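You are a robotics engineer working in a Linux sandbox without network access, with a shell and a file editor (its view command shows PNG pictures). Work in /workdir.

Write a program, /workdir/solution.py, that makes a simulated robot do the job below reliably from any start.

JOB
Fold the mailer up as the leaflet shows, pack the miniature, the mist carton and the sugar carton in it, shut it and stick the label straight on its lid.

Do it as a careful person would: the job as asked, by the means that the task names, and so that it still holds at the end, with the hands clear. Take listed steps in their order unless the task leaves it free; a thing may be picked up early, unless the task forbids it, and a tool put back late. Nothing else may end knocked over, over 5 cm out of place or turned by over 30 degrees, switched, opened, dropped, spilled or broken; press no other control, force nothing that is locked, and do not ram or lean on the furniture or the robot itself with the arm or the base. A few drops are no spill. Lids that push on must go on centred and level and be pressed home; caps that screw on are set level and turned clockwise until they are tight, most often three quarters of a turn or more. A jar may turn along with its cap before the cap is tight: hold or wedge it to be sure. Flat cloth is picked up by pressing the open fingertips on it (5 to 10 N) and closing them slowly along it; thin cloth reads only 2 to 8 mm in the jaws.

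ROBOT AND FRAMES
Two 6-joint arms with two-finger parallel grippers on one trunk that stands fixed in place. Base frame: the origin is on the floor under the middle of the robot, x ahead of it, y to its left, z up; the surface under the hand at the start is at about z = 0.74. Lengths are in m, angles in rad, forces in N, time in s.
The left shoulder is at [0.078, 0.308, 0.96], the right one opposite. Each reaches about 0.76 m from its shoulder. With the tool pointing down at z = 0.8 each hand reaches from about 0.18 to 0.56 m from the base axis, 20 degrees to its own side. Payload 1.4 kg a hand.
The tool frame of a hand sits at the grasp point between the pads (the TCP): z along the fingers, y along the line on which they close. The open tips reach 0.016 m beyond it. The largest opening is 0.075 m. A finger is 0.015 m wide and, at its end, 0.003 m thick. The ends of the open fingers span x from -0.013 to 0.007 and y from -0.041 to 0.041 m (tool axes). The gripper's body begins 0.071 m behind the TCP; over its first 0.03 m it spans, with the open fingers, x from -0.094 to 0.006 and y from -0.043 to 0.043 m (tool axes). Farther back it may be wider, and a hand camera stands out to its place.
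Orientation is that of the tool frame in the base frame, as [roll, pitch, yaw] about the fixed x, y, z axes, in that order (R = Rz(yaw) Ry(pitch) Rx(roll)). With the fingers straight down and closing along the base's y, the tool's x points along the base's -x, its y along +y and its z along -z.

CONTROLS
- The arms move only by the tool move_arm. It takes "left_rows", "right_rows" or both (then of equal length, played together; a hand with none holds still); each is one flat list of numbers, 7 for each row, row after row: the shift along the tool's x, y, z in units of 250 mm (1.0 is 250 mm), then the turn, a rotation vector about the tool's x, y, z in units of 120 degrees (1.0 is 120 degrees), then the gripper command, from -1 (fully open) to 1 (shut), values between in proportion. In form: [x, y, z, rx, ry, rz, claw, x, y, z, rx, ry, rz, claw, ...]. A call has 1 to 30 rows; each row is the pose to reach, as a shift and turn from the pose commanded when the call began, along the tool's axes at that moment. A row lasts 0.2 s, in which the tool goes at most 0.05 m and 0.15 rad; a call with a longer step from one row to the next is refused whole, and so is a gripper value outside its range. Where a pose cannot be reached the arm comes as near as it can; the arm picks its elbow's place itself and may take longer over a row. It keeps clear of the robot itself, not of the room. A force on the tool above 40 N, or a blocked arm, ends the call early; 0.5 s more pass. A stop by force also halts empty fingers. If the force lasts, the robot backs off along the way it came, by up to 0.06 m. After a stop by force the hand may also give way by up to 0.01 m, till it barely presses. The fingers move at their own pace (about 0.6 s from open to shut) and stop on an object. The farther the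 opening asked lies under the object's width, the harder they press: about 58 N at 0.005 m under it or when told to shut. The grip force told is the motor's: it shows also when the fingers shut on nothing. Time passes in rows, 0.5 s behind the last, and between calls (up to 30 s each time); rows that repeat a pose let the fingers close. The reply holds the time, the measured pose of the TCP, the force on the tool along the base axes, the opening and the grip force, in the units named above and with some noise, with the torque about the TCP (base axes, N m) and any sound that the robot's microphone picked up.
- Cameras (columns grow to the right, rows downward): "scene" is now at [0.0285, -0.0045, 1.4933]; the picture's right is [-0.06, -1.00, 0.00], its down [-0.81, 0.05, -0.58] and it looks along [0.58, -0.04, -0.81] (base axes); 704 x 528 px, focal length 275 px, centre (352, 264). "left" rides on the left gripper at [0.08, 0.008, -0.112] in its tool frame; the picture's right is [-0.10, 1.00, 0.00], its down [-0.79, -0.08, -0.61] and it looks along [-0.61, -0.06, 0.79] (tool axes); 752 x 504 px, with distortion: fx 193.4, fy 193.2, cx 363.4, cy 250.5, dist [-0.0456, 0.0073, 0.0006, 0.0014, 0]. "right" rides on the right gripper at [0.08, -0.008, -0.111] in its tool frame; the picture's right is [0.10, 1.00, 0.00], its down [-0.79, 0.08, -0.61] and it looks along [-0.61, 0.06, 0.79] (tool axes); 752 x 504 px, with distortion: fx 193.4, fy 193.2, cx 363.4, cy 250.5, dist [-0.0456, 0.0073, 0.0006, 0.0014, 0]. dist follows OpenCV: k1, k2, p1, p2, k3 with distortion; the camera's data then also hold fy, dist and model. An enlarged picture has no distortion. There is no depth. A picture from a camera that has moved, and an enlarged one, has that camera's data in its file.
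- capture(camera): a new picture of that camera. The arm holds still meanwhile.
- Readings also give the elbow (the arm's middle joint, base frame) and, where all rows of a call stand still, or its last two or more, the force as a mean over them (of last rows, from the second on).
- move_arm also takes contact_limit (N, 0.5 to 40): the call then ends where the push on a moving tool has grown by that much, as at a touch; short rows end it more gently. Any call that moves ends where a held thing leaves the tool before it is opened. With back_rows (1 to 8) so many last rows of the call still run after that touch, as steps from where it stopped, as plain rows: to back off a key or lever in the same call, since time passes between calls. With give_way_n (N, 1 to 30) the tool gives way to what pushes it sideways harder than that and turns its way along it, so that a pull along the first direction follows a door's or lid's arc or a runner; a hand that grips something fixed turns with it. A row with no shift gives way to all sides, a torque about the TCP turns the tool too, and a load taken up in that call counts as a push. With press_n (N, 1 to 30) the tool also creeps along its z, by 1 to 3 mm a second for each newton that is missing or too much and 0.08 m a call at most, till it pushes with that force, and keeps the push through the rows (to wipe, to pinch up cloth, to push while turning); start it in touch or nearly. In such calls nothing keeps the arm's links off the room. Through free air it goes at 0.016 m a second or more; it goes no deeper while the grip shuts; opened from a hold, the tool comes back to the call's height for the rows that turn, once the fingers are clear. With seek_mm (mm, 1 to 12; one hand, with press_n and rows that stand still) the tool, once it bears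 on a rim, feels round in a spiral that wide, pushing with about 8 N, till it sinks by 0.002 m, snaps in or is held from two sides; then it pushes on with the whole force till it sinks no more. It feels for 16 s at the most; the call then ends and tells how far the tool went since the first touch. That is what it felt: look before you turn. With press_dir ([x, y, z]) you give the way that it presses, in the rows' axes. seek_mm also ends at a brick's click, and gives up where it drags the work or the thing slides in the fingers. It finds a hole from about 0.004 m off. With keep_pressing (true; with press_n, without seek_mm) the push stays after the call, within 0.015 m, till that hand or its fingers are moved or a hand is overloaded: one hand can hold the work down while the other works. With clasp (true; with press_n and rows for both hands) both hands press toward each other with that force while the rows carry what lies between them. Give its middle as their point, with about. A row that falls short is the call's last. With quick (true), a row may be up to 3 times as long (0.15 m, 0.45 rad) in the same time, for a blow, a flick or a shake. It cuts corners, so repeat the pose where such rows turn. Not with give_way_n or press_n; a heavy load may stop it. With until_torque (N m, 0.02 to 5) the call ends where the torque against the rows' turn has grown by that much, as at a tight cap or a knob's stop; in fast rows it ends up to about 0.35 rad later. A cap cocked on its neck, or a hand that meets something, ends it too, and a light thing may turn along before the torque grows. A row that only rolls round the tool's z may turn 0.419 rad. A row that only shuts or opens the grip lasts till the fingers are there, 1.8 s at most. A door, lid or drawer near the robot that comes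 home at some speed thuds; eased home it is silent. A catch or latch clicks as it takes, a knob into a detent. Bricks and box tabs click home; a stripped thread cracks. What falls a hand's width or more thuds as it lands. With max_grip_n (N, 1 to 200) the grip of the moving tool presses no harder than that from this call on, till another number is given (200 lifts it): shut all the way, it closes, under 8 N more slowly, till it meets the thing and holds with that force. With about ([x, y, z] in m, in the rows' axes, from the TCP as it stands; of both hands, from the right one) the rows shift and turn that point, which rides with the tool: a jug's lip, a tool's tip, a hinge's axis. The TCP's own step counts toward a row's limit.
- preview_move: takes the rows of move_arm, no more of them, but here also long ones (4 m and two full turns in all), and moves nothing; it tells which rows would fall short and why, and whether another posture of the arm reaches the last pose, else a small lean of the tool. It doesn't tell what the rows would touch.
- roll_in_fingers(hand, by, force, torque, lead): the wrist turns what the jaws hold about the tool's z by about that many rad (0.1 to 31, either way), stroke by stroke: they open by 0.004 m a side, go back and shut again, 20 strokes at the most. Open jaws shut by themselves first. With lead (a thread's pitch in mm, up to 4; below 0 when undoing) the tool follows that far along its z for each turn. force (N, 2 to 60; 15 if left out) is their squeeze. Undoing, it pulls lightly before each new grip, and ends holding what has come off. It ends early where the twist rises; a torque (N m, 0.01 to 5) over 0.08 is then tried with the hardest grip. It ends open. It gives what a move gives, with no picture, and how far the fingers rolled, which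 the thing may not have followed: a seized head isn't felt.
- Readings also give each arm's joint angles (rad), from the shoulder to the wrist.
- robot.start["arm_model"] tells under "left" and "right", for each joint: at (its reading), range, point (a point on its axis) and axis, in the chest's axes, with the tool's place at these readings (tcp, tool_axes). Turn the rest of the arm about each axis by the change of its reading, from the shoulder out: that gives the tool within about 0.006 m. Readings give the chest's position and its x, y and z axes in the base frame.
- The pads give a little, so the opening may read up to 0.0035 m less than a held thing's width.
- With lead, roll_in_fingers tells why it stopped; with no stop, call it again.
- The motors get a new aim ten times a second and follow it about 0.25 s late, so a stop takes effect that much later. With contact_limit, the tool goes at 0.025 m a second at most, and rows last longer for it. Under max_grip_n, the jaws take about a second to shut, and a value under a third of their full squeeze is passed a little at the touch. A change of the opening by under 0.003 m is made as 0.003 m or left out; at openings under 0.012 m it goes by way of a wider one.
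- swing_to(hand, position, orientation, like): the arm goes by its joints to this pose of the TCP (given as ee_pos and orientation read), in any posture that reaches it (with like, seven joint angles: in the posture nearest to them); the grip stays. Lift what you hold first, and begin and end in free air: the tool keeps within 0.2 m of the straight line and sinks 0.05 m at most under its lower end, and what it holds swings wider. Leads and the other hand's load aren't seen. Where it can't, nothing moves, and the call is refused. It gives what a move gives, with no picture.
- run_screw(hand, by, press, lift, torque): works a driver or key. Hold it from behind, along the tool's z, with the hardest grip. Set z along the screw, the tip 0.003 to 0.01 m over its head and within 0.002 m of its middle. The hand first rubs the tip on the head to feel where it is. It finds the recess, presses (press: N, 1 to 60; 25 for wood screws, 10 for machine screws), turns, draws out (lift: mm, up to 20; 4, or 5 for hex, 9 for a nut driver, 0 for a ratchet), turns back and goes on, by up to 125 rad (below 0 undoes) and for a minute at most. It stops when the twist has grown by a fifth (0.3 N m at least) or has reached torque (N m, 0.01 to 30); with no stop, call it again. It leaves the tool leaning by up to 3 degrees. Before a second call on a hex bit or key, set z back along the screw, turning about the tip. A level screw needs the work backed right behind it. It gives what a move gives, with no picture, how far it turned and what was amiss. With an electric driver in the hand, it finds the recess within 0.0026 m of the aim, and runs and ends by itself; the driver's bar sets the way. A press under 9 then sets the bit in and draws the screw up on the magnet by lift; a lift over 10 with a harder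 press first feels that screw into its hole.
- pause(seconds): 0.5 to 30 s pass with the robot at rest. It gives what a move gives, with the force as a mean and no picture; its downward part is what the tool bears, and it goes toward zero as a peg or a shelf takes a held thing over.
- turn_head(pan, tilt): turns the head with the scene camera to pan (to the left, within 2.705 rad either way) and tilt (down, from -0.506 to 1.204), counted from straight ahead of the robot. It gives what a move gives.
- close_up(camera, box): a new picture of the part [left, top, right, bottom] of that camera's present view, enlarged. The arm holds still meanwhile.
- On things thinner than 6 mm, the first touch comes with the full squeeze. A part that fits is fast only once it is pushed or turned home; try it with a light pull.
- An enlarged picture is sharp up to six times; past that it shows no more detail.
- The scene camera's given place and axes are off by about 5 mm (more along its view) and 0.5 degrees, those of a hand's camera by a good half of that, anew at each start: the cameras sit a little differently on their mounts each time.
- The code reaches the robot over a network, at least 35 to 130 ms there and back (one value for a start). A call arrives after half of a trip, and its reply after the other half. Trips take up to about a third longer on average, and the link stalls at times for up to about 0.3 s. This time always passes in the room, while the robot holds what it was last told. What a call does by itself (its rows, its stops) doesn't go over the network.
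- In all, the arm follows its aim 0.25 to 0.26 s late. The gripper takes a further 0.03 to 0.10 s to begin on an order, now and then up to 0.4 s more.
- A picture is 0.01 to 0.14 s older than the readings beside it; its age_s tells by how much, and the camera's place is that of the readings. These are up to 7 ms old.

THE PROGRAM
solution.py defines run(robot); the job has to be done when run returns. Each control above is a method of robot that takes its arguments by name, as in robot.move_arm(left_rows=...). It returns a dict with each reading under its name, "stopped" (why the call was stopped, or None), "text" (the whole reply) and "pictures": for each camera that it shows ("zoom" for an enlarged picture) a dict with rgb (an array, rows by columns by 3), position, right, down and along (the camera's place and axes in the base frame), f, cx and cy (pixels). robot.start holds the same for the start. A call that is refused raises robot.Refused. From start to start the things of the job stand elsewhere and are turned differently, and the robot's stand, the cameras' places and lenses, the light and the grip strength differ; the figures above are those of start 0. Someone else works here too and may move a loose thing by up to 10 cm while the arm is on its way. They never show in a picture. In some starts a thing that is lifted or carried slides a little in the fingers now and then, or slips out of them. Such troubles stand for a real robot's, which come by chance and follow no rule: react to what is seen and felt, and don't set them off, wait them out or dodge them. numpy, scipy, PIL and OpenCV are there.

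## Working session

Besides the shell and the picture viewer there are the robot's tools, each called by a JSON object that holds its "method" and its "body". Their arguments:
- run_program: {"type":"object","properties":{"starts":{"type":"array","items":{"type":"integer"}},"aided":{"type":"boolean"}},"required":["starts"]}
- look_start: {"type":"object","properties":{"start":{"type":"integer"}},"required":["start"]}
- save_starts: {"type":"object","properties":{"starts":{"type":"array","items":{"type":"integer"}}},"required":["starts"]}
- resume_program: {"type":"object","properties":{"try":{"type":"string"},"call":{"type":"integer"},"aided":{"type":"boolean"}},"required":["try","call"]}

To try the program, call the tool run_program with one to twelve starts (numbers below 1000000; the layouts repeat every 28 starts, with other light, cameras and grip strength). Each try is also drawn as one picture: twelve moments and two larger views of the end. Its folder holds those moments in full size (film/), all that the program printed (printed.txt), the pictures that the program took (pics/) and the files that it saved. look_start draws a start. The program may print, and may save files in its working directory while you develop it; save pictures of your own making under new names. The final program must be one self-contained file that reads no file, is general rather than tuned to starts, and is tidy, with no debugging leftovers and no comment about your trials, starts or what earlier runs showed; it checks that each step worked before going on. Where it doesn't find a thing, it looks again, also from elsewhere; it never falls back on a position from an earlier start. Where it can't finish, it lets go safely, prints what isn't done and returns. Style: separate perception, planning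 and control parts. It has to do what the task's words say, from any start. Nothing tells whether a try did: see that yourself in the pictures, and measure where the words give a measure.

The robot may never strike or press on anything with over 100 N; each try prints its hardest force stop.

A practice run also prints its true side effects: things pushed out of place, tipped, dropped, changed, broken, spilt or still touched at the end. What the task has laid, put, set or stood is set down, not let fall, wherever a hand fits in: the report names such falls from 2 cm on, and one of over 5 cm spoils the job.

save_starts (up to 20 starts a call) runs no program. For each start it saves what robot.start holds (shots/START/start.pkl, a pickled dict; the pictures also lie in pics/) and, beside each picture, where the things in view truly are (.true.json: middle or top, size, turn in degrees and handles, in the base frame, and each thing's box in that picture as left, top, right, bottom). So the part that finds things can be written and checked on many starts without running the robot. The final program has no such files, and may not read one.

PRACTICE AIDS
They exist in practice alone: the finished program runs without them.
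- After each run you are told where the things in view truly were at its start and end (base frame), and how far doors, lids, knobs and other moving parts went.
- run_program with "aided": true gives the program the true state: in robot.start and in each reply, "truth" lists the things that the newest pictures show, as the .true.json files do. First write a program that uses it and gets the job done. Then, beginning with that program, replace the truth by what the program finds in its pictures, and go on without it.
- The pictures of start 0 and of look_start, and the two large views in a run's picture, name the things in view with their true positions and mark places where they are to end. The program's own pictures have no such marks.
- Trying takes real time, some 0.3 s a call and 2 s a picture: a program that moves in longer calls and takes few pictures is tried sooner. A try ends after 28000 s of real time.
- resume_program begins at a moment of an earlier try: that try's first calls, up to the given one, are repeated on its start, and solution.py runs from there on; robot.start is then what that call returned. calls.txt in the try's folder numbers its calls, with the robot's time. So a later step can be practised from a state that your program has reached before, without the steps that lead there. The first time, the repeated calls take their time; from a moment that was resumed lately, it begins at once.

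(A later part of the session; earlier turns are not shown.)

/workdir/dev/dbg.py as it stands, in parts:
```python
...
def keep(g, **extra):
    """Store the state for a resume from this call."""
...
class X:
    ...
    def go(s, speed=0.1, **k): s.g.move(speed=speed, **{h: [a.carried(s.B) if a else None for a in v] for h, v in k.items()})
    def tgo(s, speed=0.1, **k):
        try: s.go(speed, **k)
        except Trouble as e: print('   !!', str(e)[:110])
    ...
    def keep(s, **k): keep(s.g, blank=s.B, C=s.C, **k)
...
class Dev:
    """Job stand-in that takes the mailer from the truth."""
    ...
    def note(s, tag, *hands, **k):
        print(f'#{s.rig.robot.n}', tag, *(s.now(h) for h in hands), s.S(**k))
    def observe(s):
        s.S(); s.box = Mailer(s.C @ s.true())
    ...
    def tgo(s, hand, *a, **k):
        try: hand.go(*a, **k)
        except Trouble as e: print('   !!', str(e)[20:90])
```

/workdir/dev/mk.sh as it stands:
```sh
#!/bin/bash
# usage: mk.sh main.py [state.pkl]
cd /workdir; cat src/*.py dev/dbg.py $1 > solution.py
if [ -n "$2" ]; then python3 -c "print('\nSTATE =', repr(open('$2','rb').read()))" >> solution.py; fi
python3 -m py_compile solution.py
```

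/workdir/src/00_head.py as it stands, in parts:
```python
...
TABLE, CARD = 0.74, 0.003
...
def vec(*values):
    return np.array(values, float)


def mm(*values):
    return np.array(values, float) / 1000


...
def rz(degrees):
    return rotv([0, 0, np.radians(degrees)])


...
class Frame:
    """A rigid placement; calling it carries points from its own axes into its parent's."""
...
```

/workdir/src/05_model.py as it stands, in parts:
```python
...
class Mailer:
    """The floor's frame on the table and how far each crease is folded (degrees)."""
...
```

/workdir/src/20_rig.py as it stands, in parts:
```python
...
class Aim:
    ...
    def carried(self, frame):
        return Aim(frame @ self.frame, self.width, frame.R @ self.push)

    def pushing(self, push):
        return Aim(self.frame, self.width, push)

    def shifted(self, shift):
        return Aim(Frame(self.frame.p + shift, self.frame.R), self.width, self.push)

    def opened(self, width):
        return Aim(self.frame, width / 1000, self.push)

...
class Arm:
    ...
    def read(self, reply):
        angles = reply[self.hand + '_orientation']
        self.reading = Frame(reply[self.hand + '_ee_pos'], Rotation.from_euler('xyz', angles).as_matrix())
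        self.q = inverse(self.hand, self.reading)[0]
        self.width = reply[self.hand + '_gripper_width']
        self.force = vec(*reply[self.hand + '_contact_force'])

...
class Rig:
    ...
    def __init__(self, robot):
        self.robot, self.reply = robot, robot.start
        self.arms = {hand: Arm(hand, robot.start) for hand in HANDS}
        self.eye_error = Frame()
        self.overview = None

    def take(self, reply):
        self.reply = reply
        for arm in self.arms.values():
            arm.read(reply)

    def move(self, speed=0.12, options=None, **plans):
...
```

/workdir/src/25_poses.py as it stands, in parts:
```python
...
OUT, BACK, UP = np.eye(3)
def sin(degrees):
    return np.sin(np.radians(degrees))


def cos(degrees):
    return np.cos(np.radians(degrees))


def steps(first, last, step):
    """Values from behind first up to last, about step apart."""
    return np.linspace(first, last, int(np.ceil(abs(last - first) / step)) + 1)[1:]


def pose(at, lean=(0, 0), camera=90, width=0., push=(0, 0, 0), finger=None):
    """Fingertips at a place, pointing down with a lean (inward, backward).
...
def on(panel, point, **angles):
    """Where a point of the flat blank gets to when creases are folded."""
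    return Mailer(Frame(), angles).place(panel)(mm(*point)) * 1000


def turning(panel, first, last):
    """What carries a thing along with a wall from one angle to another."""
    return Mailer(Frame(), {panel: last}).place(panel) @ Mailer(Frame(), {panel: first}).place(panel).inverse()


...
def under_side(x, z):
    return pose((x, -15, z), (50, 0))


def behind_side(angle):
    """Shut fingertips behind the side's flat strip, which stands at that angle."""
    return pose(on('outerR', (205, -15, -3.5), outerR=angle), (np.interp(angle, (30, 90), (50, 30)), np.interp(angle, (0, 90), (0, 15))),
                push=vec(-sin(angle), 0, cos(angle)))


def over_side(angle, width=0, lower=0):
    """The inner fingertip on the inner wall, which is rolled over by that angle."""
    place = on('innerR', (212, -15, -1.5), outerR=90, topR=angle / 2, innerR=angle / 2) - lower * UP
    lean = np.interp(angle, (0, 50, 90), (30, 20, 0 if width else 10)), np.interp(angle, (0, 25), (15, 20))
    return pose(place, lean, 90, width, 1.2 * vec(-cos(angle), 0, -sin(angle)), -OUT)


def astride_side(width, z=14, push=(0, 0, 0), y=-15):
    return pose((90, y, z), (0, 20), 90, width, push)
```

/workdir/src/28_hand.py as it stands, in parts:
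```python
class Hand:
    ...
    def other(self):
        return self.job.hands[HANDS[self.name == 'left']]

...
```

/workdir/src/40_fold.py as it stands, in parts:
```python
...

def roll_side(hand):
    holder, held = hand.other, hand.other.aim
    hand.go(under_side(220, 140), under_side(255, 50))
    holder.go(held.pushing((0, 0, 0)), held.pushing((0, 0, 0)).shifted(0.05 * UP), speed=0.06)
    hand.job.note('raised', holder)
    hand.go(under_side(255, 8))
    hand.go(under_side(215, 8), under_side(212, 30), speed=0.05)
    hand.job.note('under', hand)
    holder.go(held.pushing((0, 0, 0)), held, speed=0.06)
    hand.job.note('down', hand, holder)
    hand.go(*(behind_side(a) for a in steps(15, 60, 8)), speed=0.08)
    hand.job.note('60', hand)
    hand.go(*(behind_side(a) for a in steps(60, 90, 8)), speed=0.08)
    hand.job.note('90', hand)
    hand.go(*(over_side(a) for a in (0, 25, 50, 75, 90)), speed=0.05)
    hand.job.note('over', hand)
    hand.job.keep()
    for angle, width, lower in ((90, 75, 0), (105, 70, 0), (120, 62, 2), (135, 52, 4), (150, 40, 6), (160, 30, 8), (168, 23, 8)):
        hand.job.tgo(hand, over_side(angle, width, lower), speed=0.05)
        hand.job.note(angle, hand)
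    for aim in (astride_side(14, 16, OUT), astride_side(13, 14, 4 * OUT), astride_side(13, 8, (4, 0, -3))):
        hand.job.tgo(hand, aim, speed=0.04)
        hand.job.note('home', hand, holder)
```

{"method": "resume_program", "body": {"try": "041_start5", "call": 323, "aided": true}}

```text
start 5: the program ran to its end; ended at 399 s after 69 calls; force stops 0; side effects: gs box left front ear is still touched; gs box right back ear is still touched; gs box left inner is still touched; picture: runs/043_start5/film.png
truly, at the start (base frame, m): mailer middle [0.425, -0.045, 0.741], turned -96.0 degrees; miniature middle [0.374, 0.265, 0.75], turned -5.0 degrees; mailer inside top [0.429, -0.046, 0.743], turned -96.0 degrees; mist carton middle [0.59, 0.196, 0.748], turned -11.0 degrees; sugar carton middle [0.428, 0.373, 0.748], turned 153.0 degrees; label middle [0.407, -0.37, 0.815], turned -101.0 degrees; label feeder middle [0.456, -0.38, 0.777], turned -101.0 degrees; mailer right inner wall middle [0.405, -0.244, 0.741], turned to -0.0 degrees (shut 90.0, open 0.0); mailer right wall top middle [0.409, -0.208, 0.741], turned to -0.0 degrees (shut 90.0, open 0.0); mailer right front ear middle [0.336, -0.147, 0.741], turned to -0.0 degrees (shut 90.0, open 0.0); mailer right outer wall middle [0.412, -0.172, 0.741], turned to -0.0 degrees (shut 90.0, open 0.0); mailer right back ear middle [0.492, -0.163, 0.741], turned to 0.0 degrees (shut 90.0, open 0.0)
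truly, at the end (base frame, m): mailer middle [0.41, -0.02, 0.741], turned -96.0 degrees; miniature middle [0.374, 0.265, 0.75], turned -5.0 degrees; mailer inside top [0.414, -0.021, 0.743], turned -96.0 degrees; label middle [0.407, -0.37, 0.815], turned -101.0 degrees; mailer right back ear middle [0.426, -0.111, 0.773], turned to 92.9 degrees (shut 90.0, open 0.0); mailer left front ear middle [0.388, 0.076, 0.776], turned to 80.4 degrees (shut 90.0, open 0.0); mailer left inner wall middle [0.423, 0.105, 0.762], turned to -9.1 degrees (shut 90.0, open 0.0); mailer right front ear middle [0.369, -0.105, 0.776], turned to 92.8 degrees (shut 90.0, open 0.0); mailer left back ear middle [0.444, 0.063, 0.773], turned to 98.0 degrees (shut 90.0, open 0.0); mailer left outer wall middle [0.423, 0.106, 0.741], turned to -0.0 degrees (shut 90.0, open 0.0); mailer right outer wall middle [0.396, -0.147, 0.742], turned to 0.2 degrees (shut 90.0, open 0.0); mailer left wall top middle [0.426, 0.136, 0.743], turned to 156.9 degrees (shut 90.0, open 0.0); mailer right lid wing middle [0.461, -0.133, 0.849], turned to 1.2 degrees (shut 90.0, open 0.0); mailer right wall top middle [0.392, -0.183, 0.742], turned to 0.3 degrees (shut 90.0, open 0.0); mailer back wall middle [0.455, -0.025, 0.775], turned to 91.3 degrees (shut 90.0, open 0.0); mailer left lid wing middle [0.484, 0.079, 0.848], turned to 0.7 degrees (shut 90.0, open 0.0)
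truly, parts that move: mailer right inner wall turns from 90 (shut) to 0 (open) degrees: -0 at the start, -0 to -0 on the way, -0 at the end; mailer right wall top turns from 90 (shut) to 0 (open) degrees: -0 at the start, -0 to 0.3 on the way, 0.3 at the end; mailer right front ear turns from 90 (shut) to 0 (open) degrees: -0 at the start, -0 to 92.8 on the way, 92.8 at the end; mailer right outer wall turns from 90 (shut) to 0 (open) degrees: -0 at the start, -0 to 0.2 on the way, 0.2 at the end; mailer right back ear turns from 90 (shut) to 0 (open) degrees: 0 at the start, 0 to 93 on the way, 92.9 at the end; mailer right lid wing turns from 90 (shut) to 0 (open) degrees: 1.2 at the start, 1.2 to 1.2 on the way, 1.2 at the end; mailer left front ear turns from 90 (shut) to 0 (open) degrees: 84.7 at the start, 80.2 to 93 on the way, 80.4 at the end; mailer left lid wing turns from 90 (shut) to 0 (open) degrees: 0.7 at the start, 0.7 to 0.7 on the way, 0.7 at the end
#334 lid back L(12,141,155 e 2,-3,-1 L -2,4,-4 w0) bw=90 fw=91 l=-49 rbe=89 rfe=93 tf=-4 |box 0,0,2 -0 t0
#338 lid free L(10,15,200 e 0,-2,-0 L -1,0,-0 w0) bw=90 fw=91 l=-26 rbe=89 rfe=93 |box 0,0,2 -0 t0
kept 340
#344 raised R(89,26,85 e -1,0,2 L 1,-0,1 w2) bw=57 fw=86 l=-26 rbe=92 rfe=93 |box 2,3,27 3 t33
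#349 under L(214,-18,26 e 2,-3,-4 L -2,-0,-0 w0) bw=58 l=-26 liw=3 low=7 lwt=4 rbe=92 rfe=93 |box 6,9,28 2 t33
#352 down L(214,-18,26 e 2,-3,-4 L -1,-0,0 w0) R(94,20,25 e 4,-6,-7 L 1,-1,-19 w2) bw=91 fw=86 liw=5 low=10 lwt=6 rbe=92 rfe=93 |box 6,-1,2 2 t0
#355 60 L(152,-15,97 e -2,0,1 L -1,-0,-1 w0) bw=91 liw=7 low=51 lwt=8 rbe=93 rfe=93 |box 6,-1,2 3 t0
#358 90 L(98,-16,114 e -1,-1,1 L -2,0,-2 w0) lfe=88 liw=6 low=81 lwt=7 rbe=93 rfe=93 |box 6,-1,2 3 t0
#361 over L(44,-14,79 e -1,1,2 L -0,1,-4 w0) fw=85 lbe=98 lfe=90 liw=12 low=90 lwt=71 rbe=93 rfe=93 |box 6,-1,1 3 t0
kept 362
#364 90 L(87,-17,76 e 4,-2,-1 L 0,0,-1 w75) lbe=98 lfe=89 liw=6 low=35 lwt=78 rbe=93 rfe=93 |box 6,-1,1 3 t0
#367 105 L(90,-16,62 e 10,-1,-2 L -1,1,-4 w70) lbe=98 lfe=89 liw=7 low=28 lwt=92 rbe=93 rfe=93 |box 6,-1,1 3 t0
#370 120 L(90,-17,48 e 11,-2,-2 L -1,1,-4 w62) lbe=98 lfe=89 liw=8 low=21 lwt=115 rbe=93 rfe=93 |box 6,-1,1 3 t0
#373 135 L(93,-16,36 e 13,-1,-1 L -1,1,-6 w52) lbe=98 lfe=93 liw=8 low=16 lwt=132 rbe=93 rfe=93 |box 6,-1,1 3 t0
#376 150 L(99,-17,27 e 16,-2,-1 L -1,1,-6 w40) lbe=98 lfe=92 liw=7 low=8 lwt=143 rbe=93 rfe=93 |box 6,-1,1 3 t0
#379 160 L(100,-17,26 e 15,-2,5 L -2,3,-10 w31) lbe=98 lfe=83 liw=6 lwt=144 rbe=93 rfe=93 |box 6,-1,1 3 t0
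#382 168 L(100,-17,26 e 13,-2,7 L -2,4,-12 w29) lbe=98 lfe=81 liw=-5 lwt=153 rbe=93 rfe=93 |box 6,-1,1 3 t0
#385 home L(100,-17,26 e 10,-2,10 L -2,4,-14 w27) R(94,20,25 e 4,-6,-7 L 1,-1,-19 w2) lbe=98 lfe=80 liw=-9 lwt=157 rbe=93 rfe=93 |box 6,-1,1 3 t0
#388 home L(102,-17,26 e 12,-2,12 L 1,5,-15 w27) R(94,20,25 e 4,-6,-7 L 1,-1,-19 w2) lbe=98 lfe=80 liw=-9 lwt=157 rbe=93 rfe=93 |box 6,-1,1 3 t0
#391 home L(102,-18,25 e 12,-3,17 L 1,6,-21 w27) R(94,20,25 e 4,-6,-7 L 1,-1,-19 w2) lbe=98 lfe=80 liw=-9 lwt=157 rbe=93 rfe=93 |box 6,-1,1 3 t0
kept 392
```

```bash
cd /workdir && python3 - <<'E'
s=open('src/25_poses.py').read()
i=s.index('def behind_side'); k=s.index('def astride_side')
s=s[:i]+'''def behind_side(angle):
    """The inner fingertip behind the side's flat strip, which stands at that angle."""
    lean = np.interp(angle, (30, 90), (50, 30)), np.interp(angle, (0, 90), (0, 15))
    return pose(on('outerR', (205, -15, -2), outerR=angle), lean, 90, np.interp(angle, (45, 90), (0, 58)), vec(-sin(angle), 0, cos(angle)), -OUT)


def over_side(angle):
    """The inner fingertip on the inner wall, rolled over by that angle, the other behind the outer wall."""
    place = on('innerR', (212, -15, -1.5), outerR=90, topR=angle / 2, innerR=angle / 2) - np.interp(angle, (105, 160), (0, 8)) * UP
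    lean = np.interp(angle, (0, 90, 150), (30, 20, 0)), np.interp(angle, (0, 25), (15, 20))
    width = np.interp(angle, (90, 120, 150, 170), (58, 50, 35, 20))
    return pose(place, lean, 90, width, 1.2 * vec(-cos(angle), 0, -sin(angle)) * (angle < 100) - 1.5 * UP * (angle >= 100), -OUT)


'''+s[k:]
open('src/25_poses.py','w').write(s)
s=open('src/40_fold.py').read()
i=s.index('def roll_side')
s=s[:i]+'''def get_under_side(hand, lifted):
    holder, held = hand.other, hand.other.aim
    hand.go(under_side(220, 140), under_side(255, 50))
    holder.go(held.pushing((0, 0, 0)), *lifted, speed=0.06)
    hand.job.note('raised', holder)
    hand.go(under_side(255, 8))
    hand.go(under_side(215, 8), under_side(212, 30), speed=0.05)
    hand.job.note('under', hand)
    holder.go(*lifted[-2::-1], held.pushing((0, 0, 0)), held, speed=0.06)
    hand.job.note('down', hand, holder)


def roll_side(hand):
    holder = hand.other
    hand.go(*(behind_side(a) for a in steps(15, 60, 8)), speed=0.08)
    hand.job.note('60', hand)
    hand.go(*(behind_side(a) for a in steps(60, 90, 8)), speed=0.08)
    hand.job.note('90', hand)
    hand.go(*(over_side(a) for a in steps(0, 90, 15)), speed=0.05)
    hand.job.note('over', hand)
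    hand.job.keep()
    for angle in (105, 120, 135, 150, 160, 170):
        hand.job.tgo(hand, over_side(angle), speed=0.05)
        hand.job.note(angle, hand)
    for aim in (astride_side(14, 16, OUT), astride_side(13, 14, 3 * OUT), astride_side(13, 8, (3, 0, -3))):
        hand.job.tgo(hand, aim, speed=0.04)
        hand.job.note('home', hand, holder)
'''
open('src/40_fold.py','w').write(s)
E
cat > dev/f4.py <<'E'

def run(robot):
    j = Dev(robot); L, R = j.L, j.R
    tipped = R.aim.pushing((0,0,0)).carried(turning('back', 0, -27))
    get_under_side(L, [tipped, tipped.shifted(0.042*UP)]); j.observe(); j.keep()
    roll_side(L); j.keep()
E
dev/mk.sh dev/f4.py runs/043_start5/state340.pkl
```

```text
(no output)
```

{"method": "resume_program", "body": {"try": "043_start5", "call": 340, "aided": true}}

```text
start 5: the program ran to its end; ended at 400 s after 51 calls; force stops 0; side effects: gs box is still touched; gs box left front ear is still touched; gs box right back ear is still touched; gs box left side is still touched; picture: runs/044_start5/film.png
truly, at the start (base frame, m): mailer middle [0.425, -0.045, 0.741], turned -96.0 degrees; miniature middle [0.374, 0.265, 0.75], turned -5.0 degrees; mailer inside top [0.429, -0.046, 0.743], turned -96.0 degrees; mist carton middle [0.59, 0.196, 0.748], turned -11.0 degrees; sugar carton middle [0.428, 0.373, 0.748], turned 153.0 degrees; label middle [0.407, -0.37, 0.815], turned -101.0 degrees; label feeder middle [0.456, -0.38, 0.777], turned -101.0 degrees; mailer right inner wall middle [0.405, -0.244, 0.741], turned to -0.0 degrees (shut 90.0, open 0.0); mailer right wall top middle [0.409, -0.208, 0.741], turned to -0.0 degrees (shut 90.0, open 0.0); mailer right front ear middle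 [0.336, -0.147, 0.741], turned to -0.0 degrees (shut 90.0, open 0.0); mailer right outer wall middle [0.412, -0.172, 0.741], turned to -0.0 degrees (shut 90.0, open 0.0); mailer right back ear middle [0.492, -0.163, 0.741], turned to 0.0 degrees (shut 90.0, open 0.0)
truly, at the end (base frame, m): mailer middle [0.417, -0.015, 0.741], turned -102.0 degrees; miniature middle [0.374, 0.265, 0.75], turned -5.0 degrees; mailer inside top [0.42, -0.016, 0.743], turned -102.0 degrees; label middle [0.407, -0.37, 0.815], turned -101.0 degrees; mailer left front ear middle [0.407, 0.087, 0.775], turned to 67.8 degrees (shut 90.0, open 0.0); mailer right back ear middle [0.423, -0.11, 0.773], turned to 86.0 degrees (shut 90.0, open 0.0); mailer right front ear middle [0.369, -0.096, 0.775], turned to 92.6 degrees (shut 90.0, open 0.0); mailer left outer wall middle [0.443, 0.109, 0.742], turned to 0.5 degrees (shut 90.0, open 0.0); mailer right outer wall middle [0.39, -0.139, 0.742], turned to 0.4 degrees (shut 90.0, open 0.0); mailer left back ear middle [0.461, 0.064, 0.773], turned to 98.0 degrees (shut 90.0, open 0.0); mailer left wall top middle [0.451, 0.145, 0.742], turned to 0.8 degrees (shut 90.0, open 0.0); mailer right lid wing middle [0.458, -0.133, 0.848], turned to 1.2 degrees (shut 90.0, open 0.0); mailer right wall top middle [0.382, -0.175, 0.742], turned to 0.3 degrees (shut 90.0, open 0.0); mailer back wall middle [0.462, -0.025, 0.775], turned to 90.1 degrees (shut 90.0, open 0.0); mailer left inner wall middle [0.459, 0.18, 0.743], turned to 0.2 degrees (shut 90.0, open 0.0); mailer front wall middle [0.368, -0.005, 0.775], turned to 84.6 degrees (shut 90.0, open 0.0)
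truly, parts that move: mailer right inner wall turns from 90 (shut) to 0 (open) degrees: -0 at the start, -0 to -0 on the way, -0 at the end; mailer right wall top turns from 90 (shut) to 0 (open) degrees: -0 at the start, -0 to 0.3 on the way, 0.3 at the end; mailer right front ear turns from 90 (shut) to 0 (open) degrees: -0 at the start, -0 to 92.7 on the way, 92.6 at the end; mailer right outer wall turns from 90 (shut) to 0 (open) degrees: -0 at the start, -0 to 0.4 on the way, 0.4 at the end; mailer right back ear turns from 90 (shut) to 0 (open) degrees: 0 at the start, 0 to 89 on the way, 86 at the end; mailer right lid wing turns from 90 (shut) to 0 (open) degrees: 1.2 at the start, 1.2 to 1.2 on the way, 1.2 at the end; mailer left front ear turns from 90 (shut) to 0 (open) degrees: 84.7 at the start, 67.8 to 84.7 on the way, 67.8 at the end; mailer left lid wing turns from 90 (shut) to 0 (open) degrees: 0.7 at the start, 0.7 to 0.7 on the way, 0.7 at the end
#345 raised R(90,41,80 e -1,-1,-1 L 1,-1,4 w2) bw=49 l=-26 rbe=80 rfe=93 |box -4,14,24 -8 t14
#350 under L(211,-17,28 e -1,-2,-2 L -1,0,0 w0) bw=49 lfe=85 rbe=80 rfe=93 |box -4,14,24 -8 t14
#353 down L(211,-17,28 e -1,-2,-2 L -1,0,0 w0) R(93,17,27 e 3,-8,-5 L 1,-2,-16 w2) bw=90 fw=86 rbe=86 rfe=93 |box 0,4,2 -3 t0
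kept 355
#357 60 L(156,-17,92 e -5,-2,2 L -1,0,-1 w19) bw=90 lfe=85 rbe=86 rfe=93 |box 0,-0,2 -0 t0
#360 90 L(118,-17,99 e -5,-2,1 L -0,0,-1 w58) bw=90 fw=86 lbe=98 lfe=85 rbe=86 rfe=93 |box -0,1,2 -0 t0
#363 over L(77,-24,57 e 4,-9,-10 L -1,1,-4 w58) bw=90 fw=86 lbe=98 lfe=85 rbe=86 rfe=93 |box -0,1,2 -0 t0
kept 364
#366 105 L(75,-22,50 e 4,-7,-6 L -0,0,-2 w55) bw=90 fw=86 lbe=98 lfe=85 rbe=86 rfe=93 |box -0,1,2 -0 t0
#369 120 L(76,-20,41 e 3,-5,-5 L -1,1,-3 w49) bw=90 fw=86 lbe=98 lfe=85 rbe=86 rfe=93 |box -0,1,2 -0 t0
#372 135 L(80,-22,30 e 4,-7,-5 L -0,0,-1 w43) fw=86 lbe=98 lfe=85 rbe=86 rfe=93 |box -0,1,2 -0 t0
#375 150 L(83,-20,22 e 3,-5,-5 L -0,0,-1 w35) fw=86 lbe=98 lfe=85 rbe=86 rfe=93 |box -0,1,2 -0 t0
#378 160 L(87,-22,14 e 3,-7,-7 L 0,1,-3 w28) fw=86 lbe=98 lfe=85 rbe=86 rfe=93 |box -0,1,1 -0 t0
#381 170 L(90,-21,12 e 2,-6,-6 L -0,1,-4 w21) fw=86 lbe=98 lfe=85 rbe=86 rfe=93 |box -0,1,2 -0 t0
#384 home L(96,-20,10 e 6,-5,-6 L 0,0,-2 w14) R(92,18,27 e 4,-8,-6 L 1,-1,-16 w2) fw=86 lbe=98 lfe=85 rbe=86 rfe=93 |box 0,-0,1 -0 t0
#387 home L(103,-20,10 e 13,-5,-4 L 1,1,-3 w14) R(92,18,27 e 4,-8,-6 L 1,-1,-16 w2) bw=90 lbe=98 lfe=70 rbe=86 rfe=93 |box -0,1,2 -0 t0
#390 home L(103,-21,5 e 13,-6,-3 L 1,1,-7 w14) R(92,18,27 e 4,-8,-6 L 1,-2,-16 w2) bw=90 lbe=98 lfe=68 rbe=86 rfe=93 |box -0,1,1 -0 t0
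kept 391
```

```bash
cd /workdir && sed -i 's/return pose((x, -15, z), (50, 0))/return pose((x, 5, z), (50, 0))/; s/(205, -15, -2)/(205, -5, -2)/; s/(212, -15, -1.5)/(212, -5, -1.5)/; s/push=(0, 0, 0), y=-15)/push=(0, 0, 0), y=-5)/' src/25_poses.py && cat > dev/f4.py <<'E'

def run(robot):
    j = Dev(robot); L, R = j.L, j.R
    get_under_side(L, [R.aim.pushing((0,0,0)).shifted(0.042*UP)]); j.observe(); j.keep()
    roll_side(L); j.keep()
E
dev/mk.sh dev/f4.py runs/043_start5/state340.pkl
```

```text
(no output)
```

{"method": "resume_program", "body": {"try": "043_start5", "call": 340, "aided": true}}

```text
start 5: the program ran to its end; ended at 398 s after 51 calls; force stops 0; side effects: gs box is still touched; gs box right back ear is still touched; gs box left inner is still touched; picture: runs/045_start5/film.png
truly, at the start (base frame, m): mailer middle [0.425, -0.045, 0.741], turned -96.0 degrees; miniature middle [0.374, 0.265, 0.75], turned -5.0 degrees; mailer inside top [0.429, -0.046, 0.743], turned -96.0 degrees; mist carton middle [0.59, 0.196, 0.748], turned -11.0 degrees; sugar carton middle [0.428, 0.373, 0.748], turned 153.0 degrees; label middle [0.407, -0.37, 0.815], turned -101.0 degrees; label feeder middle [0.456, -0.38, 0.777], turned -101.0 degrees; mailer right inner wall middle [0.405, -0.244, 0.741], turned to -0.0 degrees (shut 90.0, open 0.0); mailer right wall top middle [0.409, -0.208, 0.741], turned to -0.0 degrees (shut 90.0, open 0.0); mailer right front ear middle [0.336, -0.147, 0.741], turned to -0.0 degrees (shut 90.0, open 0.0); mailer right outer wall middle [0.412, -0.172, 0.741], turned to -0.0 degrees (shut 90.0, open 0.0); mailer right back ear middle [0.492, -0.163, 0.741], turned to 0.0 degrees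 (shut 90.0, open 0.0)
truly, at the end (base frame, m): mailer middle [0.411, -0.014, 0.741], turned -96.0 degrees; miniature middle [0.374, 0.265, 0.75], turned -5.0 degrees; mailer inside top [0.415, -0.015, 0.743], turned -96.0 degrees; label middle [0.407, -0.37, 0.815], turned -101.0 degrees; mailer left outer wall middle [0.421, 0.079, 0.775], turned to 89.9 degrees (shut 90.0, open 0.0); mailer right back ear middle [0.426, -0.106, 0.773], turned to 91.7 degrees (shut 90.0, open 0.0); mailer left inner wall middle [0.42, 0.072, 0.778], turned to 109.5 degrees (shut 90.0, open 0.0); mailer left front ear middle [0.392, 0.079, 0.775], turned to 89.4 degrees (shut 90.0, open 0.0); mailer right front ear middle [0.373, -0.099, 0.775], turned to 93.1 degrees (shut 90.0, open 0.0); mailer left wall top middle [0.42, 0.075, 0.81], turned to 69.3 degrees (shut 90.0, open 0.0); mailer right outer wall middle [0.397, -0.14, 0.742], turned to 0.5 degrees (shut 90.0, open 0.0); mailer right lid wing middle [0.462, -0.127, 0.848], turned to 1.2 degrees (shut 90.0, open 0.0); mailer right wall top middle [0.393, -0.177, 0.742], turned to 0.3 degrees (shut 90.0, open 0.0); mailer back wall middle [0.456, -0.019, 0.775], turned to 91.0 degrees (shut 90.0, open 0.0); mailer front wall middle [0.362, -0.009, 0.775], turned to 85.8 degrees (shut 90.0, open 0.0); mailer left lid wing middle [0.486, 0.085, 0.848], turned to -1.5 degrees (shut 90.0, open 0.0)
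truly, parts that move: mailer right inner wall turns from 90 (shut) to 0 (open) degrees: -0 at the start, -0 to -0 on the way, -0 at the end; mailer right wall top turns from 90 (shut) to 0 (open) degrees: -0 at the start, -0 to 0.3 on the way, 0.3 at the end; mailer right front ear turns from 90 (shut) to 0 (open) degrees: -0 at the start, -0 to 96.7 on the way, 93.1 at the end; mailer right outer wall turns from 90 (shut) to 0 (open) degrees: -0 at the start, -0 to 0.6 on the way, 0.5 at the end; mailer right back ear turns from 90 (shut) to 0 (open) degrees: 0 at the start, 0 to 95.5 on the way, 91.7 at the end; mailer right lid wing turns from 90 (shut) to 0 (open) degrees: 1.2 at the start, 1.2 to 1.2 on the way, 1.2 at the end; mailer back wall turns from 90 (shut) to 0 (open) degrees: 90 at the start, 62.6 to 91.1 on the way, 91 at the end; mailer tuck flap turns from 90 (shut) to 0 (open) degrees: -1.5 at the start, -1.5 to -1.5 on the way, -1.5 at the end
#345 raised R(89,25,77 e -1,-0,3 L 1,-0,0 w2) bw=63 fw=86 l=-26 rbe=91 rfe=93 |box 2,3,24 2 t28
#350 under L(214,2,26 e 2,-3,-4 L -1,-0,0 w0) bw=63 l=-26 liw=3 low=7 lwt=4 rbe=90 rfe=93 |box 4,6,23 1 t27
#353 down L(213,2,27 e 1,-3,-3 L -1,-0,0 w0) R(93,20,25 e 3,-6,-7 L 1,-0,-19 w2) bw=91 fw=86 liw=6 low=11 lwt=6 rbe=92 rfe=93 |box 5,-0,2 2 t0
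kept 355
#357 60 L(160,-5,90 e -1,0,1 L -2,0,-1 w19) bw=91 liw=7 low=53 lwt=8 rbe=95 rfe=96 |box 3,-5,2 3 t0
#360 90 L(121,-5,100 e -2,0,2 L -1,1,-2 w58) lfe=88 liw=6 low=84 lwt=7 rbe=96 rfe=96 |box 3,-5,2 3 t0
#363 over L(73,-5,67 e 1,-0,0 L -2,2,-6 w58) lbe=98 lfe=90 liw=18 low=90 lwt=68 rbe=96 rfe=97 |box 3,-5,1 3 t0
kept 364
#366 105 L(73,-5,57 e 2,-0,-0 L -1,1,-4 w55) lbe=98 lfe=90 liw=26 low=90 lwt=78 rbe=96 rfe=97 |box 3,-5,1 3 t0
#369 120 L(71,-5,47 e -2,-0,1 L -0,0,-4 w49) lbe=98 lfe=90 liw=39 low=90 lwt=81 rbe=96 rfe=97 |box 3,-5,1 3 t0
#372 135 L(72,-5,37 e -4,0,1 L 1,0,-3 w43) lbe=98 lfe=90 liw=44 low=90 lwt=91 rbe=96 rfe=97 |box 3,-5,1 3 t0
#375 150 L(76,-4,28 e -4,1,1 L 1,0,-2 w35) lbe=96 lfe=90 liw=51 low=90 lwt=98 rbe=96 rfe=97 |box 3,-5,1 3 t0
#378 160 L(80,-5,21 e -4,-0,1 L 0,1,-6 w28) lbe=95 lfe=90 liw=62 low=90 lwt=98 rbe=96 rfe=97 |box 3,-5,1 3 t0
#381 170 L(83,-5,21 e -4,0,4 L 0,2,-7 w21) lbe=95 lfe=90 liw=85 low=90 lwt=82 rbe=96 rfe=97 |box 3,-5,1 3 t0
   !! stopped in row 1 (left hand): the held thing left the tool; the comman
#384 home L(89,-5,19 e 0,0,0 L -0,0,0 w14) R(86,27,35 e -0,5,2 L -0,-0,-21 w2) lbe=89 lfe=89 liw=109 low=90 lwt=70 rbe=95 rfe=95 |box 1,1,4 2 t2
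#387 home L(96,-2,15 e 6,3,1 L 2,0,-3 w14) R(84,25,33 e -2,2,1 L 0,-0,-21 w2) lbe=89 lfe=89 liw=110 low=90 lwt=69 rbe=92 rfe=94 |box -2,1,2 1 t1
#390 home L(99,-7,5 e 9,-2,-3 L 2,0,-5 w14) R(83,24,33 e -3,1,0 L 0,-0,-20 w2) lbe=89 lfe=89 liw=110 low=90 lwt=69 rbe=92 rfe=93 |box -5,-1,1 1 t0
kept 391
```

```bash
cd /workdir && cat > dev/f5.py <<'E'

def run(robot):
    j = Dev(robot); L, R = j.L, j.R
    j.observe()
    Z = dict(at=(-80,0,30), size=0.22)
    def T(tag, *a, **k): j.tgo(L, *a, speed=0.04, **k); j.note(tag, L, **Z); print('     grip', j.rig.reply['left_gripper_force'])
    T('up', astride_side(14, 10), astride_side(14, 30))
    T('shut', astride_side(0, 30), astride_side(0, 30), max_grip_n=8)
    for z, f in ((27, 5), (24, 10), (20, 15), (14, 20)):
        T(f'down {f}', astride_side(0, z, -f * UP))
    T('open', astride_side(0, 20), astride_side(24, 20))
    j.keep()
E
dev/mk.sh dev/f5.py runs/045_start5/state391.pkl
```

```text
(no output)
```

{"method": "resume_program", "body": {"try": "045_start5", "call": 391, "aided": true}}

```text
start 5: the program ran to its end; ended at 409 s after 23 calls; force stops 0; side effects: gs box right back ear is still touched; picture: runs/046_start5/film.png
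truly, at the start (base frame, m): mailer middle [0.425, -0.045, 0.741], turned -96.0 degrees; miniature middle [0.374, 0.265, 0.75], turned -5.0 degrees; mailer inside top [0.429, -0.046, 0.743], turned -96.0 degrees; mist carton middle [0.59, 0.196, 0.748], turned -11.0 degrees; sugar carton middle [0.428, 0.373, 0.748], turned 153.0 degrees; label middle [0.407, -0.37, 0.815], turned -101.0 degrees; label feeder middle [0.456, -0.38, 0.777], turned -101.0 degrees; mailer right inner wall middle [0.405, -0.244, 0.741], turned to -0.0 degrees (shut 90.0, open 0.0); mailer right wall top middle [0.409, -0.208, 0.741], turned to -0.0 degrees (shut 90.0, open 0.0); mailer right front ear middle [0.336, -0.147, 0.741], turned to -0.0 degrees (shut 90.0, open 0.0); mailer right outer wall middle [0.412, -0.172, 0.741], turned to -0.0 degrees (shut 90.0, open 0.0); mailer right back ear middle [0.492, -0.163, 0.741], turned to 0.0 degrees (shut 90.0, open 0.0)
truly, at the end (base frame, m): mailer middle [0.411, -0.014, 0.742], turned -96.0 degrees; miniature middle [0.374, 0.265, 0.75], turned -5.0 degrees; mailer inside top [0.415, -0.015, 0.743], turned -96.0 degrees; label middle [0.407, -0.37, 0.815], turned -101.0 degrees; mailer left inner wall middle [0.42, 0.072, 0.777], turned to 98.3 degrees (shut 90.0, open 0.0); mailer left outer wall middle [0.421, 0.079, 0.775], turned to 89.7 degrees (shut 90.0, open 0.0); mailer right back ear middle [0.426, -0.106, 0.773], turned to 91.8 degrees (shut 90.0, open 0.0); mailer left front ear middle [0.394, 0.078, 0.774], turned to 89.4 degrees (shut 90.0, open 0.0); mailer left wall top middle [0.421, 0.075, 0.809], turned to 81.0 degrees (shut 90.0, open 0.0); mailer right front ear middle [0.374, -0.1, 0.774], turned to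 92.8 degrees (shut 90.0, open 0.0); mailer right outer wall middle [0.397, -0.14, 0.742], turned to 0.5 degrees (shut 90.0, open 0.0); mailer right lid wing middle [0.462, -0.127, 0.848], turned to 1.2 degrees (shut 90.0, open 0.0); mailer right wall top middle [0.393, -0.177, 0.742], turned to 0.3 degrees (shut 90.0, open 0.0); mailer back wall middle [0.456, -0.019, 0.775], turned to 91.0 degrees (shut 90.0, open 0.0); mailer front wall middle [0.364, -0.009, 0.775], turned to 88.5 degrees (shut 90.0, open 0.0); mailer left lid wing middle [0.487, 0.084, 0.848], turned to -1.5 degrees (shut 90.0, open 0.0)
truly, parts that move: mailer right inner wall turns from 90 (shut) to 0 (open) degrees: -0 at the start, -0 to -0 on the way, -0 at the end; mailer right wall top turns from 90 (shut) to 0 (open) degrees: -0 at the start, -0 to 0.3 on the way, 0.3 at the end; mailer right front ear turns from 90 (shut) to 0 (open) degrees: -0 at the start, -0 to 96.7 on the way, 92.8 at the end; mailer right outer wall turns from 90 (shut) to 0 (open) degrees: -0 at the start, -0 to 0.6 on the way, 0.5 at the end; mailer right back ear turns from 90 (shut) to 0 (open) degrees: 0 at the start, 0 to 95.5 on the way, 91.8 at the end; mailer right lid wing turns from 90 (shut) to 0 (open) degrees: 1.2 at the start, 1.2 to 1.2 on the way, 1.2 at the end; mailer back wall turns from 90 (shut) to 0 (open) degrees: 90 at the start, 62.6 to 91.1 on the way, 91 at the end; mailer tuck flap turns from 90 (shut) to 0 (open) degrees: -1.5 at the start, -1.5 to -1.5 on the way, -1.5 at the end
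#395 up L(91,-4,29 e 1,1,-1 L 0,-1,4 w14) bw=91 fw=86 lbe=89 lfe=89 liw=109 low=90 lwt=69 rbe=92 rfe=93 |box 0,0,2 -0 t0
     grip 0.0
#398 shut L(90,-4,29 e 0,1,-1 L 0,-1,4 w9) bw=91 fw=86 lbe=90 lfe=90 liw=110 low=90 lwt=70 rbe=92 rfe=93 |box 0,0,2 -0 t0
     grip 21.3
#401 down 5 L(90,-4,27 e 0,1,0 L -0,1,-7 w9) bw=91 fw=86 lbe=90 lfe=90 liw=110 low=90 lwt=70 rbe=92 rfe=93 |box 0,0,2 -0 t0
     grip 21.2
#404 down 10 L(90,-6,26 e -0,-1,2 L -0,2,-16 w9) bw=91 fw=86 lbe=90 lfe=90 liw=110 low=90 lwt=70 rbe=92 rfe=93 |box 0,0,1 -0 t0
     grip 21.5
#407 down 15 L(90,-7,24 e -0,-2,4 L -0,3,-23 w9) bw=91 fw=86 lbe=90 lfe=89 liw=109 low=90 lwt=71 rbe=92 rfe=93 |box 0,-1,1 -0 t0
     grip 21.0
#410 TEXT left joints allow a turn about the tool's z of: [2.793, -1.396] / heard: click
#410 down 20 L(91,-11,17 e 1,-6,3 L -0,3,-28 w9) bw=91 fw=86 lbe=89 lfe=89 liw=100 low=90 lwt=80 rbe=92 rfe=93 |box 0,-1,1 -0 t0
     grip 22.8
#413 open L(91,-2,27 e 1,3,7 L -0,0,-1 w24) bw=91 fw=88 lbe=89 lfe=89 liw=98 low=90 lwt=81 rbe=92 rfe=93 |box 0,0,2 -0 t0
     grip 0.0
kept 414
```

```bash
cd /workdir
python3 - <<'E'
s=open('/workdir/src/20_rig.py').read()
s=s.replace('''        self.overview = None

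    def take(self, reply):
        self.reply = reply
''','''        self.overview = None
        self.clicks = 0

    def take(self, reply):
        self.reply = reply
        self.clicks += 'click' in reply['text'].partition('heard')[2]
''')
s=s.replace("self.robot, self.reply = robot, robot.start","self.robot, self.reply = robot, robot.start")
open('/workdir/src/20_rig.py','w').write(s)
s=open('/workdir/src/40_fold.py').read()
i=s.index("    for angle in (105, 120, 135, 150, 160, 170):")
s=s[:i]+'''    for angle in (105, 120, 135, 150, 160, 170):
        hand.job.tgo(hand, over_side(angle), speed=0.05)
    hand.job.note(170, hand)
    clicks = hand.rig.clicks
    for attempt in range(3):
        hand.job.tgo(hand, astride_side(15, 20, OUT), astride_side(15, 32), speed=0.04)
        hand.job.tgo(hand, astride_side(0, 32), astride_side(0, 32), speed=0.04, max_grip_n=3)
        hand.job.note(f"shut {hand.rig.reply[hand.name + '_gripper_force']}", hand)
        for z, force in ((29, 5), (26, 10), (22, 15), (17, 20)):
            if hand.rig.clicks == clicks:
                hand.job.tgo(hand, astride_side(0, z, -force * UP), speed=0.04)
                hand.job.note(force, hand)
        if hand.rig.clicks > clicks:
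            break


def carry(hand, target):
    """Lift the mailer by what the hand holds and set it down at another place."""
    held = hand.aim.pushing((0, 0, 0))
    lifted = held.shifted(0.035 * UP)
    hand.go(held, lifted, speed=0.08)
    hand.job.box = Mailer(target, hand.job.box.angles)
    hand.go(lifted)
    hand.go(held, held.pushing(-12 * UP), speed=0.06)
'''
open('/workdir/src/40_fold.py','w').write(s)
E
cat > dev/f5.py <<'E'

def run(robot):
    j = Dev(robot); L, R = j.L, j.R
    j.observe()
    L.go(astride_side(16, 36, y=-15), astride_side(0, 36, y=-15), astride_side(0, 36, y=-15), astride_side(0, 36, -10*UP, y=-15), speed=0.05, max_grip_n=200); j.note('L holds', L)
    a = R.aim.pushing((0,0,0)); R.go(a, a.opened(16), speed=0.05); j.note('R open', R)
    R.go(a.opened(16).shifted(mm(0,-40,60)), pose((170,-20,150),(30,10)));  j.note('R off', L)
    carry(L, Frame([0.40,0.085,TABLE], rz(-90))); j.note('carried', L); j.observe(); j.keep()
    get_under_side(R, [L.aim.pushing((0,0,0)).shifted(0.035*UP)]); j.observe(); j.keep()
    roll_side(R); j.keep()
E
dev/mk.sh dev/f5.py runs/046_start5/state414.pkl
```

```text
(no output)
```

{"method": "resume_program", "body": {"try": "046_start5", "call": 414, "aided": true}}

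```text
start 5: the program ran to its end; ended at 478 s after 106 calls; force stops 0; side effects: gs box left side is still touched; gs box left inner is still touched; gs box right back ear is still touched; picture: runs/047_start5/film.png
truly, at the start (base frame, m): mailer middle [0.425, -0.045, 0.741], turned -96.0 degrees; miniature middle [0.374, 0.265, 0.75], turned -5.0 degrees; mailer inside top [0.429, -0.046, 0.743], turned -96.0 degrees; mist carton middle [0.59, 0.196, 0.748], turned -11.0 degrees; sugar carton middle [0.428, 0.373, 0.748], turned 153.0 degrees; label middle [0.407, -0.37, 0.815], turned -101.0 degrees; label feeder middle [0.456, -0.38, 0.777], turned -101.0 degrees; mailer right inner wall middle [0.405, -0.244, 0.741], turned to -0.0 degrees (shut 90.0, open 0.0); mailer right wall top middle [0.409, -0.208, 0.741], turned to -0.0 degrees (shut 90.0, open 0.0); mailer right front ear middle [0.336, -0.147, 0.741], turned to -0.0 degrees (shut 90.0, open 0.0); mailer right outer wall middle [0.412, -0.172, 0.741], turned to -0.0 degrees (shut 90.0, open 0.0); mailer right back ear middle [0.492, -0.163, 0.741], turned to 0.0 degrees (shut 90.0, open 0.0)
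truly, at the end (base frame, m): mailer middle [0.39, 0.094, 0.741], turned -91.0 degrees; miniature middle [0.374, 0.265, 0.75], turned -5.0 degrees; mailer inside top [0.394, 0.094, 0.743], turned -91.0 degrees; mist carton middle [0.59, 0.196, 0.748], turned -11.0 degrees; sugar carton middle [0.428, 0.373, 0.748], turned 153.0 degrees; mailer left front ear middle [0.364, 0.184, 0.774], turned to 89.5 degrees (shut 90.0, open 0.0); mailer left inner wall middle [0.391, 0.18, 0.777], turned to 99.5 degrees (shut 90.0, open 0.0); mailer left outer wall middle [0.391, 0.187, 0.775], turned to 90.0 degrees (shut 90.0, open 0.0); mailer left wall top middle [0.391, 0.183, 0.809], turned to 80.8 degrees (shut 90.0, open 0.0); mailer right back ear middle [0.417, -0.002, 0.774], turned to 73.8 degrees (shut 90.0, open 0.0); mailer left back ear middle [0.418, 0.183, 0.774], turned to 89.5 degrees (shut 90.0, open 0.0); mailer right lid wing middle [0.456, -0.013, 0.848], turned to 1.2 degrees (shut 90.0, open 0.0); mailer right front ear middle [0.362, 0.005, 0.774], turned to 92.1 degrees (shut 90.0, open 0.0); mailer right outer wall middle [0.389, -0.033, 0.742], turned to 0.2 degrees (shut 90.0, open 0.0); mailer front wall middle [0.343, 0.094, 0.775], turned to 88.6 degrees (shut 90.0, open 0.0); mailer back wall middle [0.437, 0.093, 0.775], turned to 89.2 degrees (shut 90.0, open 0.0)
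truly, parts that move: mailer right inner wall turns from 90 (shut) to 0 (open) degrees: -0 at the start, -0 to -0 on the way, 0 at the end; mailer right wall top turns from 90 (shut) to 0 (open) degrees: -0 at the start, -0 to 0.3 on the way, 0.2 at the end; mailer right front ear turns from 90 (shut) to 0 (open) degrees: -0 at the start, -0 to 93.1 on the way, 92.1 at the end; mailer right outer wall turns from 90 (shut) to 0 (open) degrees: -0 at the start, -0 to 0.5 on the way, 0.2 at the end; mailer right back ear turns from 90 (shut) to 0 (open) degrees: 0 at the start, 0 to 94.8 on the way, 73.8 at the end; mailer left outer wall turns from 90 (shut) to 0 (open) degrees: 89.9 at the start, 89.7 to 90.2 on the way, 90 at the end; mailer left inner wall turns from 90 (shut) to 0 (open) degrees: 109.5 at the start, 98.3 to 110.3 on the way, 99.5 at the end; mailer left front ear turns from 90 (shut) to 0 (open) degrees: 89.4 at the start, 89.4 to 89.7 on the way, 89.5 at the end
 R(177,65,121 e -35,60,91 L 16,-17,-17 w0) L(90,-17,30 e 4,-9,-6 L -0,1,-14 w9) bw=90 fw=89 l=-26 lfe=90 liw=100 low=90 lwt=81 |box 0,-2,1 -0 t0
kept 447
#449 60 R(134,35,190 e -27,40,100 L 7,-9,-11 w19) bw=90 fw=89 l=-26 lfe=90 liw=100 low=90 lwt=81 rbe=94 |box -0,0,1 -0 t0
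#452 90 R(95,33,206 e -28,38,108 L 5,-9,-6 w58) bw=90 fw=89 l=-26 lfe=90 liw=100 low=90 lwt=81 rfe=92 |box -0,0,1 -0 t0
#455 over R(46,47,172 e -27,52,106 L -12,4,-24 w58) bw=90 fw=89 l=-26 lfe=90 liw=100 low=90 lwt=81 rbe=94 |box -0,0,1 -0 t0
kept 456
#468 170 R(52,62,126 e -35,67,108 L -9,8,-34 w20) bw=90 fw=89 l=-26 lfe=90 liw=100 low=90 lwt=81 rbe=94 |box -0,0,1 -0 t0
#473 shut 3.7 R(56,57,149 e -34,62,117 L -8,6,-30 w0) bw=89 fw=89 l=-26 lfe=90 liw=100 low=90 lwt=81 rbe=94 |box -0,0,1 -0 t0
#476 5 R(59,56,128 e -31,61,99 L -8,7,-33 w0) bw=89 fw=89 l=-26 lfe=90 liw=100 low=90 lwt=81 rbe=94 |box -0,0,1 -0 t0
#479 10 R(68,50,100 e -22,55,74 L -6,5,-33 w0) bw=89 fw=89 l=-26 lfe=90 liw=100 low=90 lwt=81 rbe=94 rfe=92 |box -0,0,1 -0 t0
#482 15 R(77,43,75 e -13,48,53 L -5,3,-32 w0) bw=89 fw=89 l=-26 lfe=90 liw=100 low=90 lwt=81 rbe=94 rfe=92 |box -0,0,1 -0 t0
#485 20 R(85,38,56 e -5,43,39 L -4,2,-32 w0) bw=89 fw=89 lfe=90 liw=100 low=90 lwt=81 rbe=84 rfe=92 |box -0,0,1 -0 t0
#490 shut 13.8 R(57,58,149 e -33,63,117 L -7,6,-29 w0) bw=89 fw=89 l=-26 lfe=90 liw=100 low=90 lwt=81 rbe=76 |box -0,0,1 -0 t0
#493 5 R(61,57,128 e -29,62,99 L -7,6,-32 w0) bw=89 fw=89 l=-26 lfe=90 liw=100 low=90 lwt=81 rbe=76 |box -0,0,1 -0 t0
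#496 10 R(69,50,97 e -21,55,71 L -6,4,-32 w0) bw=89 fw=89 l=-26 lfe=90 liw=100 low=90 lwt=81 rbe=76 rfe=92 |box -0,0,1 -0 t0
#499 15 R(79,43,76 e -11,48,54 L -5,3,-32 w0) bw=89 fw=89 l=-26 lfe=90 liw=100 low=90 lwt=81 rbe=76 rfe=92 |box -0,0,1 -0 t0
#502 20 R(86,36,53 e -4,41,36 L -4,1,-32 w0) bw=89 fw=89 lfe=90 liw=100 low=90 lwt=81 rbe=74 rfe=92 |box -0,0,1 -0 t0
#507 shut 14.5 R(57,59,149 e -33,64,117 L -7,5,-29 w0) bw=89 fw=89 l=-26 lfe=90 liw=100 low=90 lwt=81 rbe=76 |box -0,0,1 -0 t0
#510 5 R(60,57,130 e -30,62,101 L -8,6,-33 w0) bw=89 fw=89 l=-26 lfe=90 liw=100 low=90 lwt=81 rbe=76 |box -0,0,1 -0 t0
#513 10 R(69,49,97 e -21,54,71 L -6,4,-32 w0) bw=89 fw=89 l=-26 lfe=90 liw=100 low=90 lwt=81 rbe=76 rfe=92 |box -0,0,1 -0 t0
#516 15 R(80,43,73 e -10,48,51 L -5,2,-31 w0) bw=89 fw=89 l=-26 lfe=90 liw=100 low=90 lwt=81 rbe=76 rfe=92 |box -0,0,1 -0 t0
#519 20 R(86,38,55 e -4,43,38 L -4,1,-32 w0) bw=89 fw=89 lfe=90 liw=100 low=90 lwt=81 rbe=74 rfe=92 |box -0,0,1 -0 t0
kept 520
```

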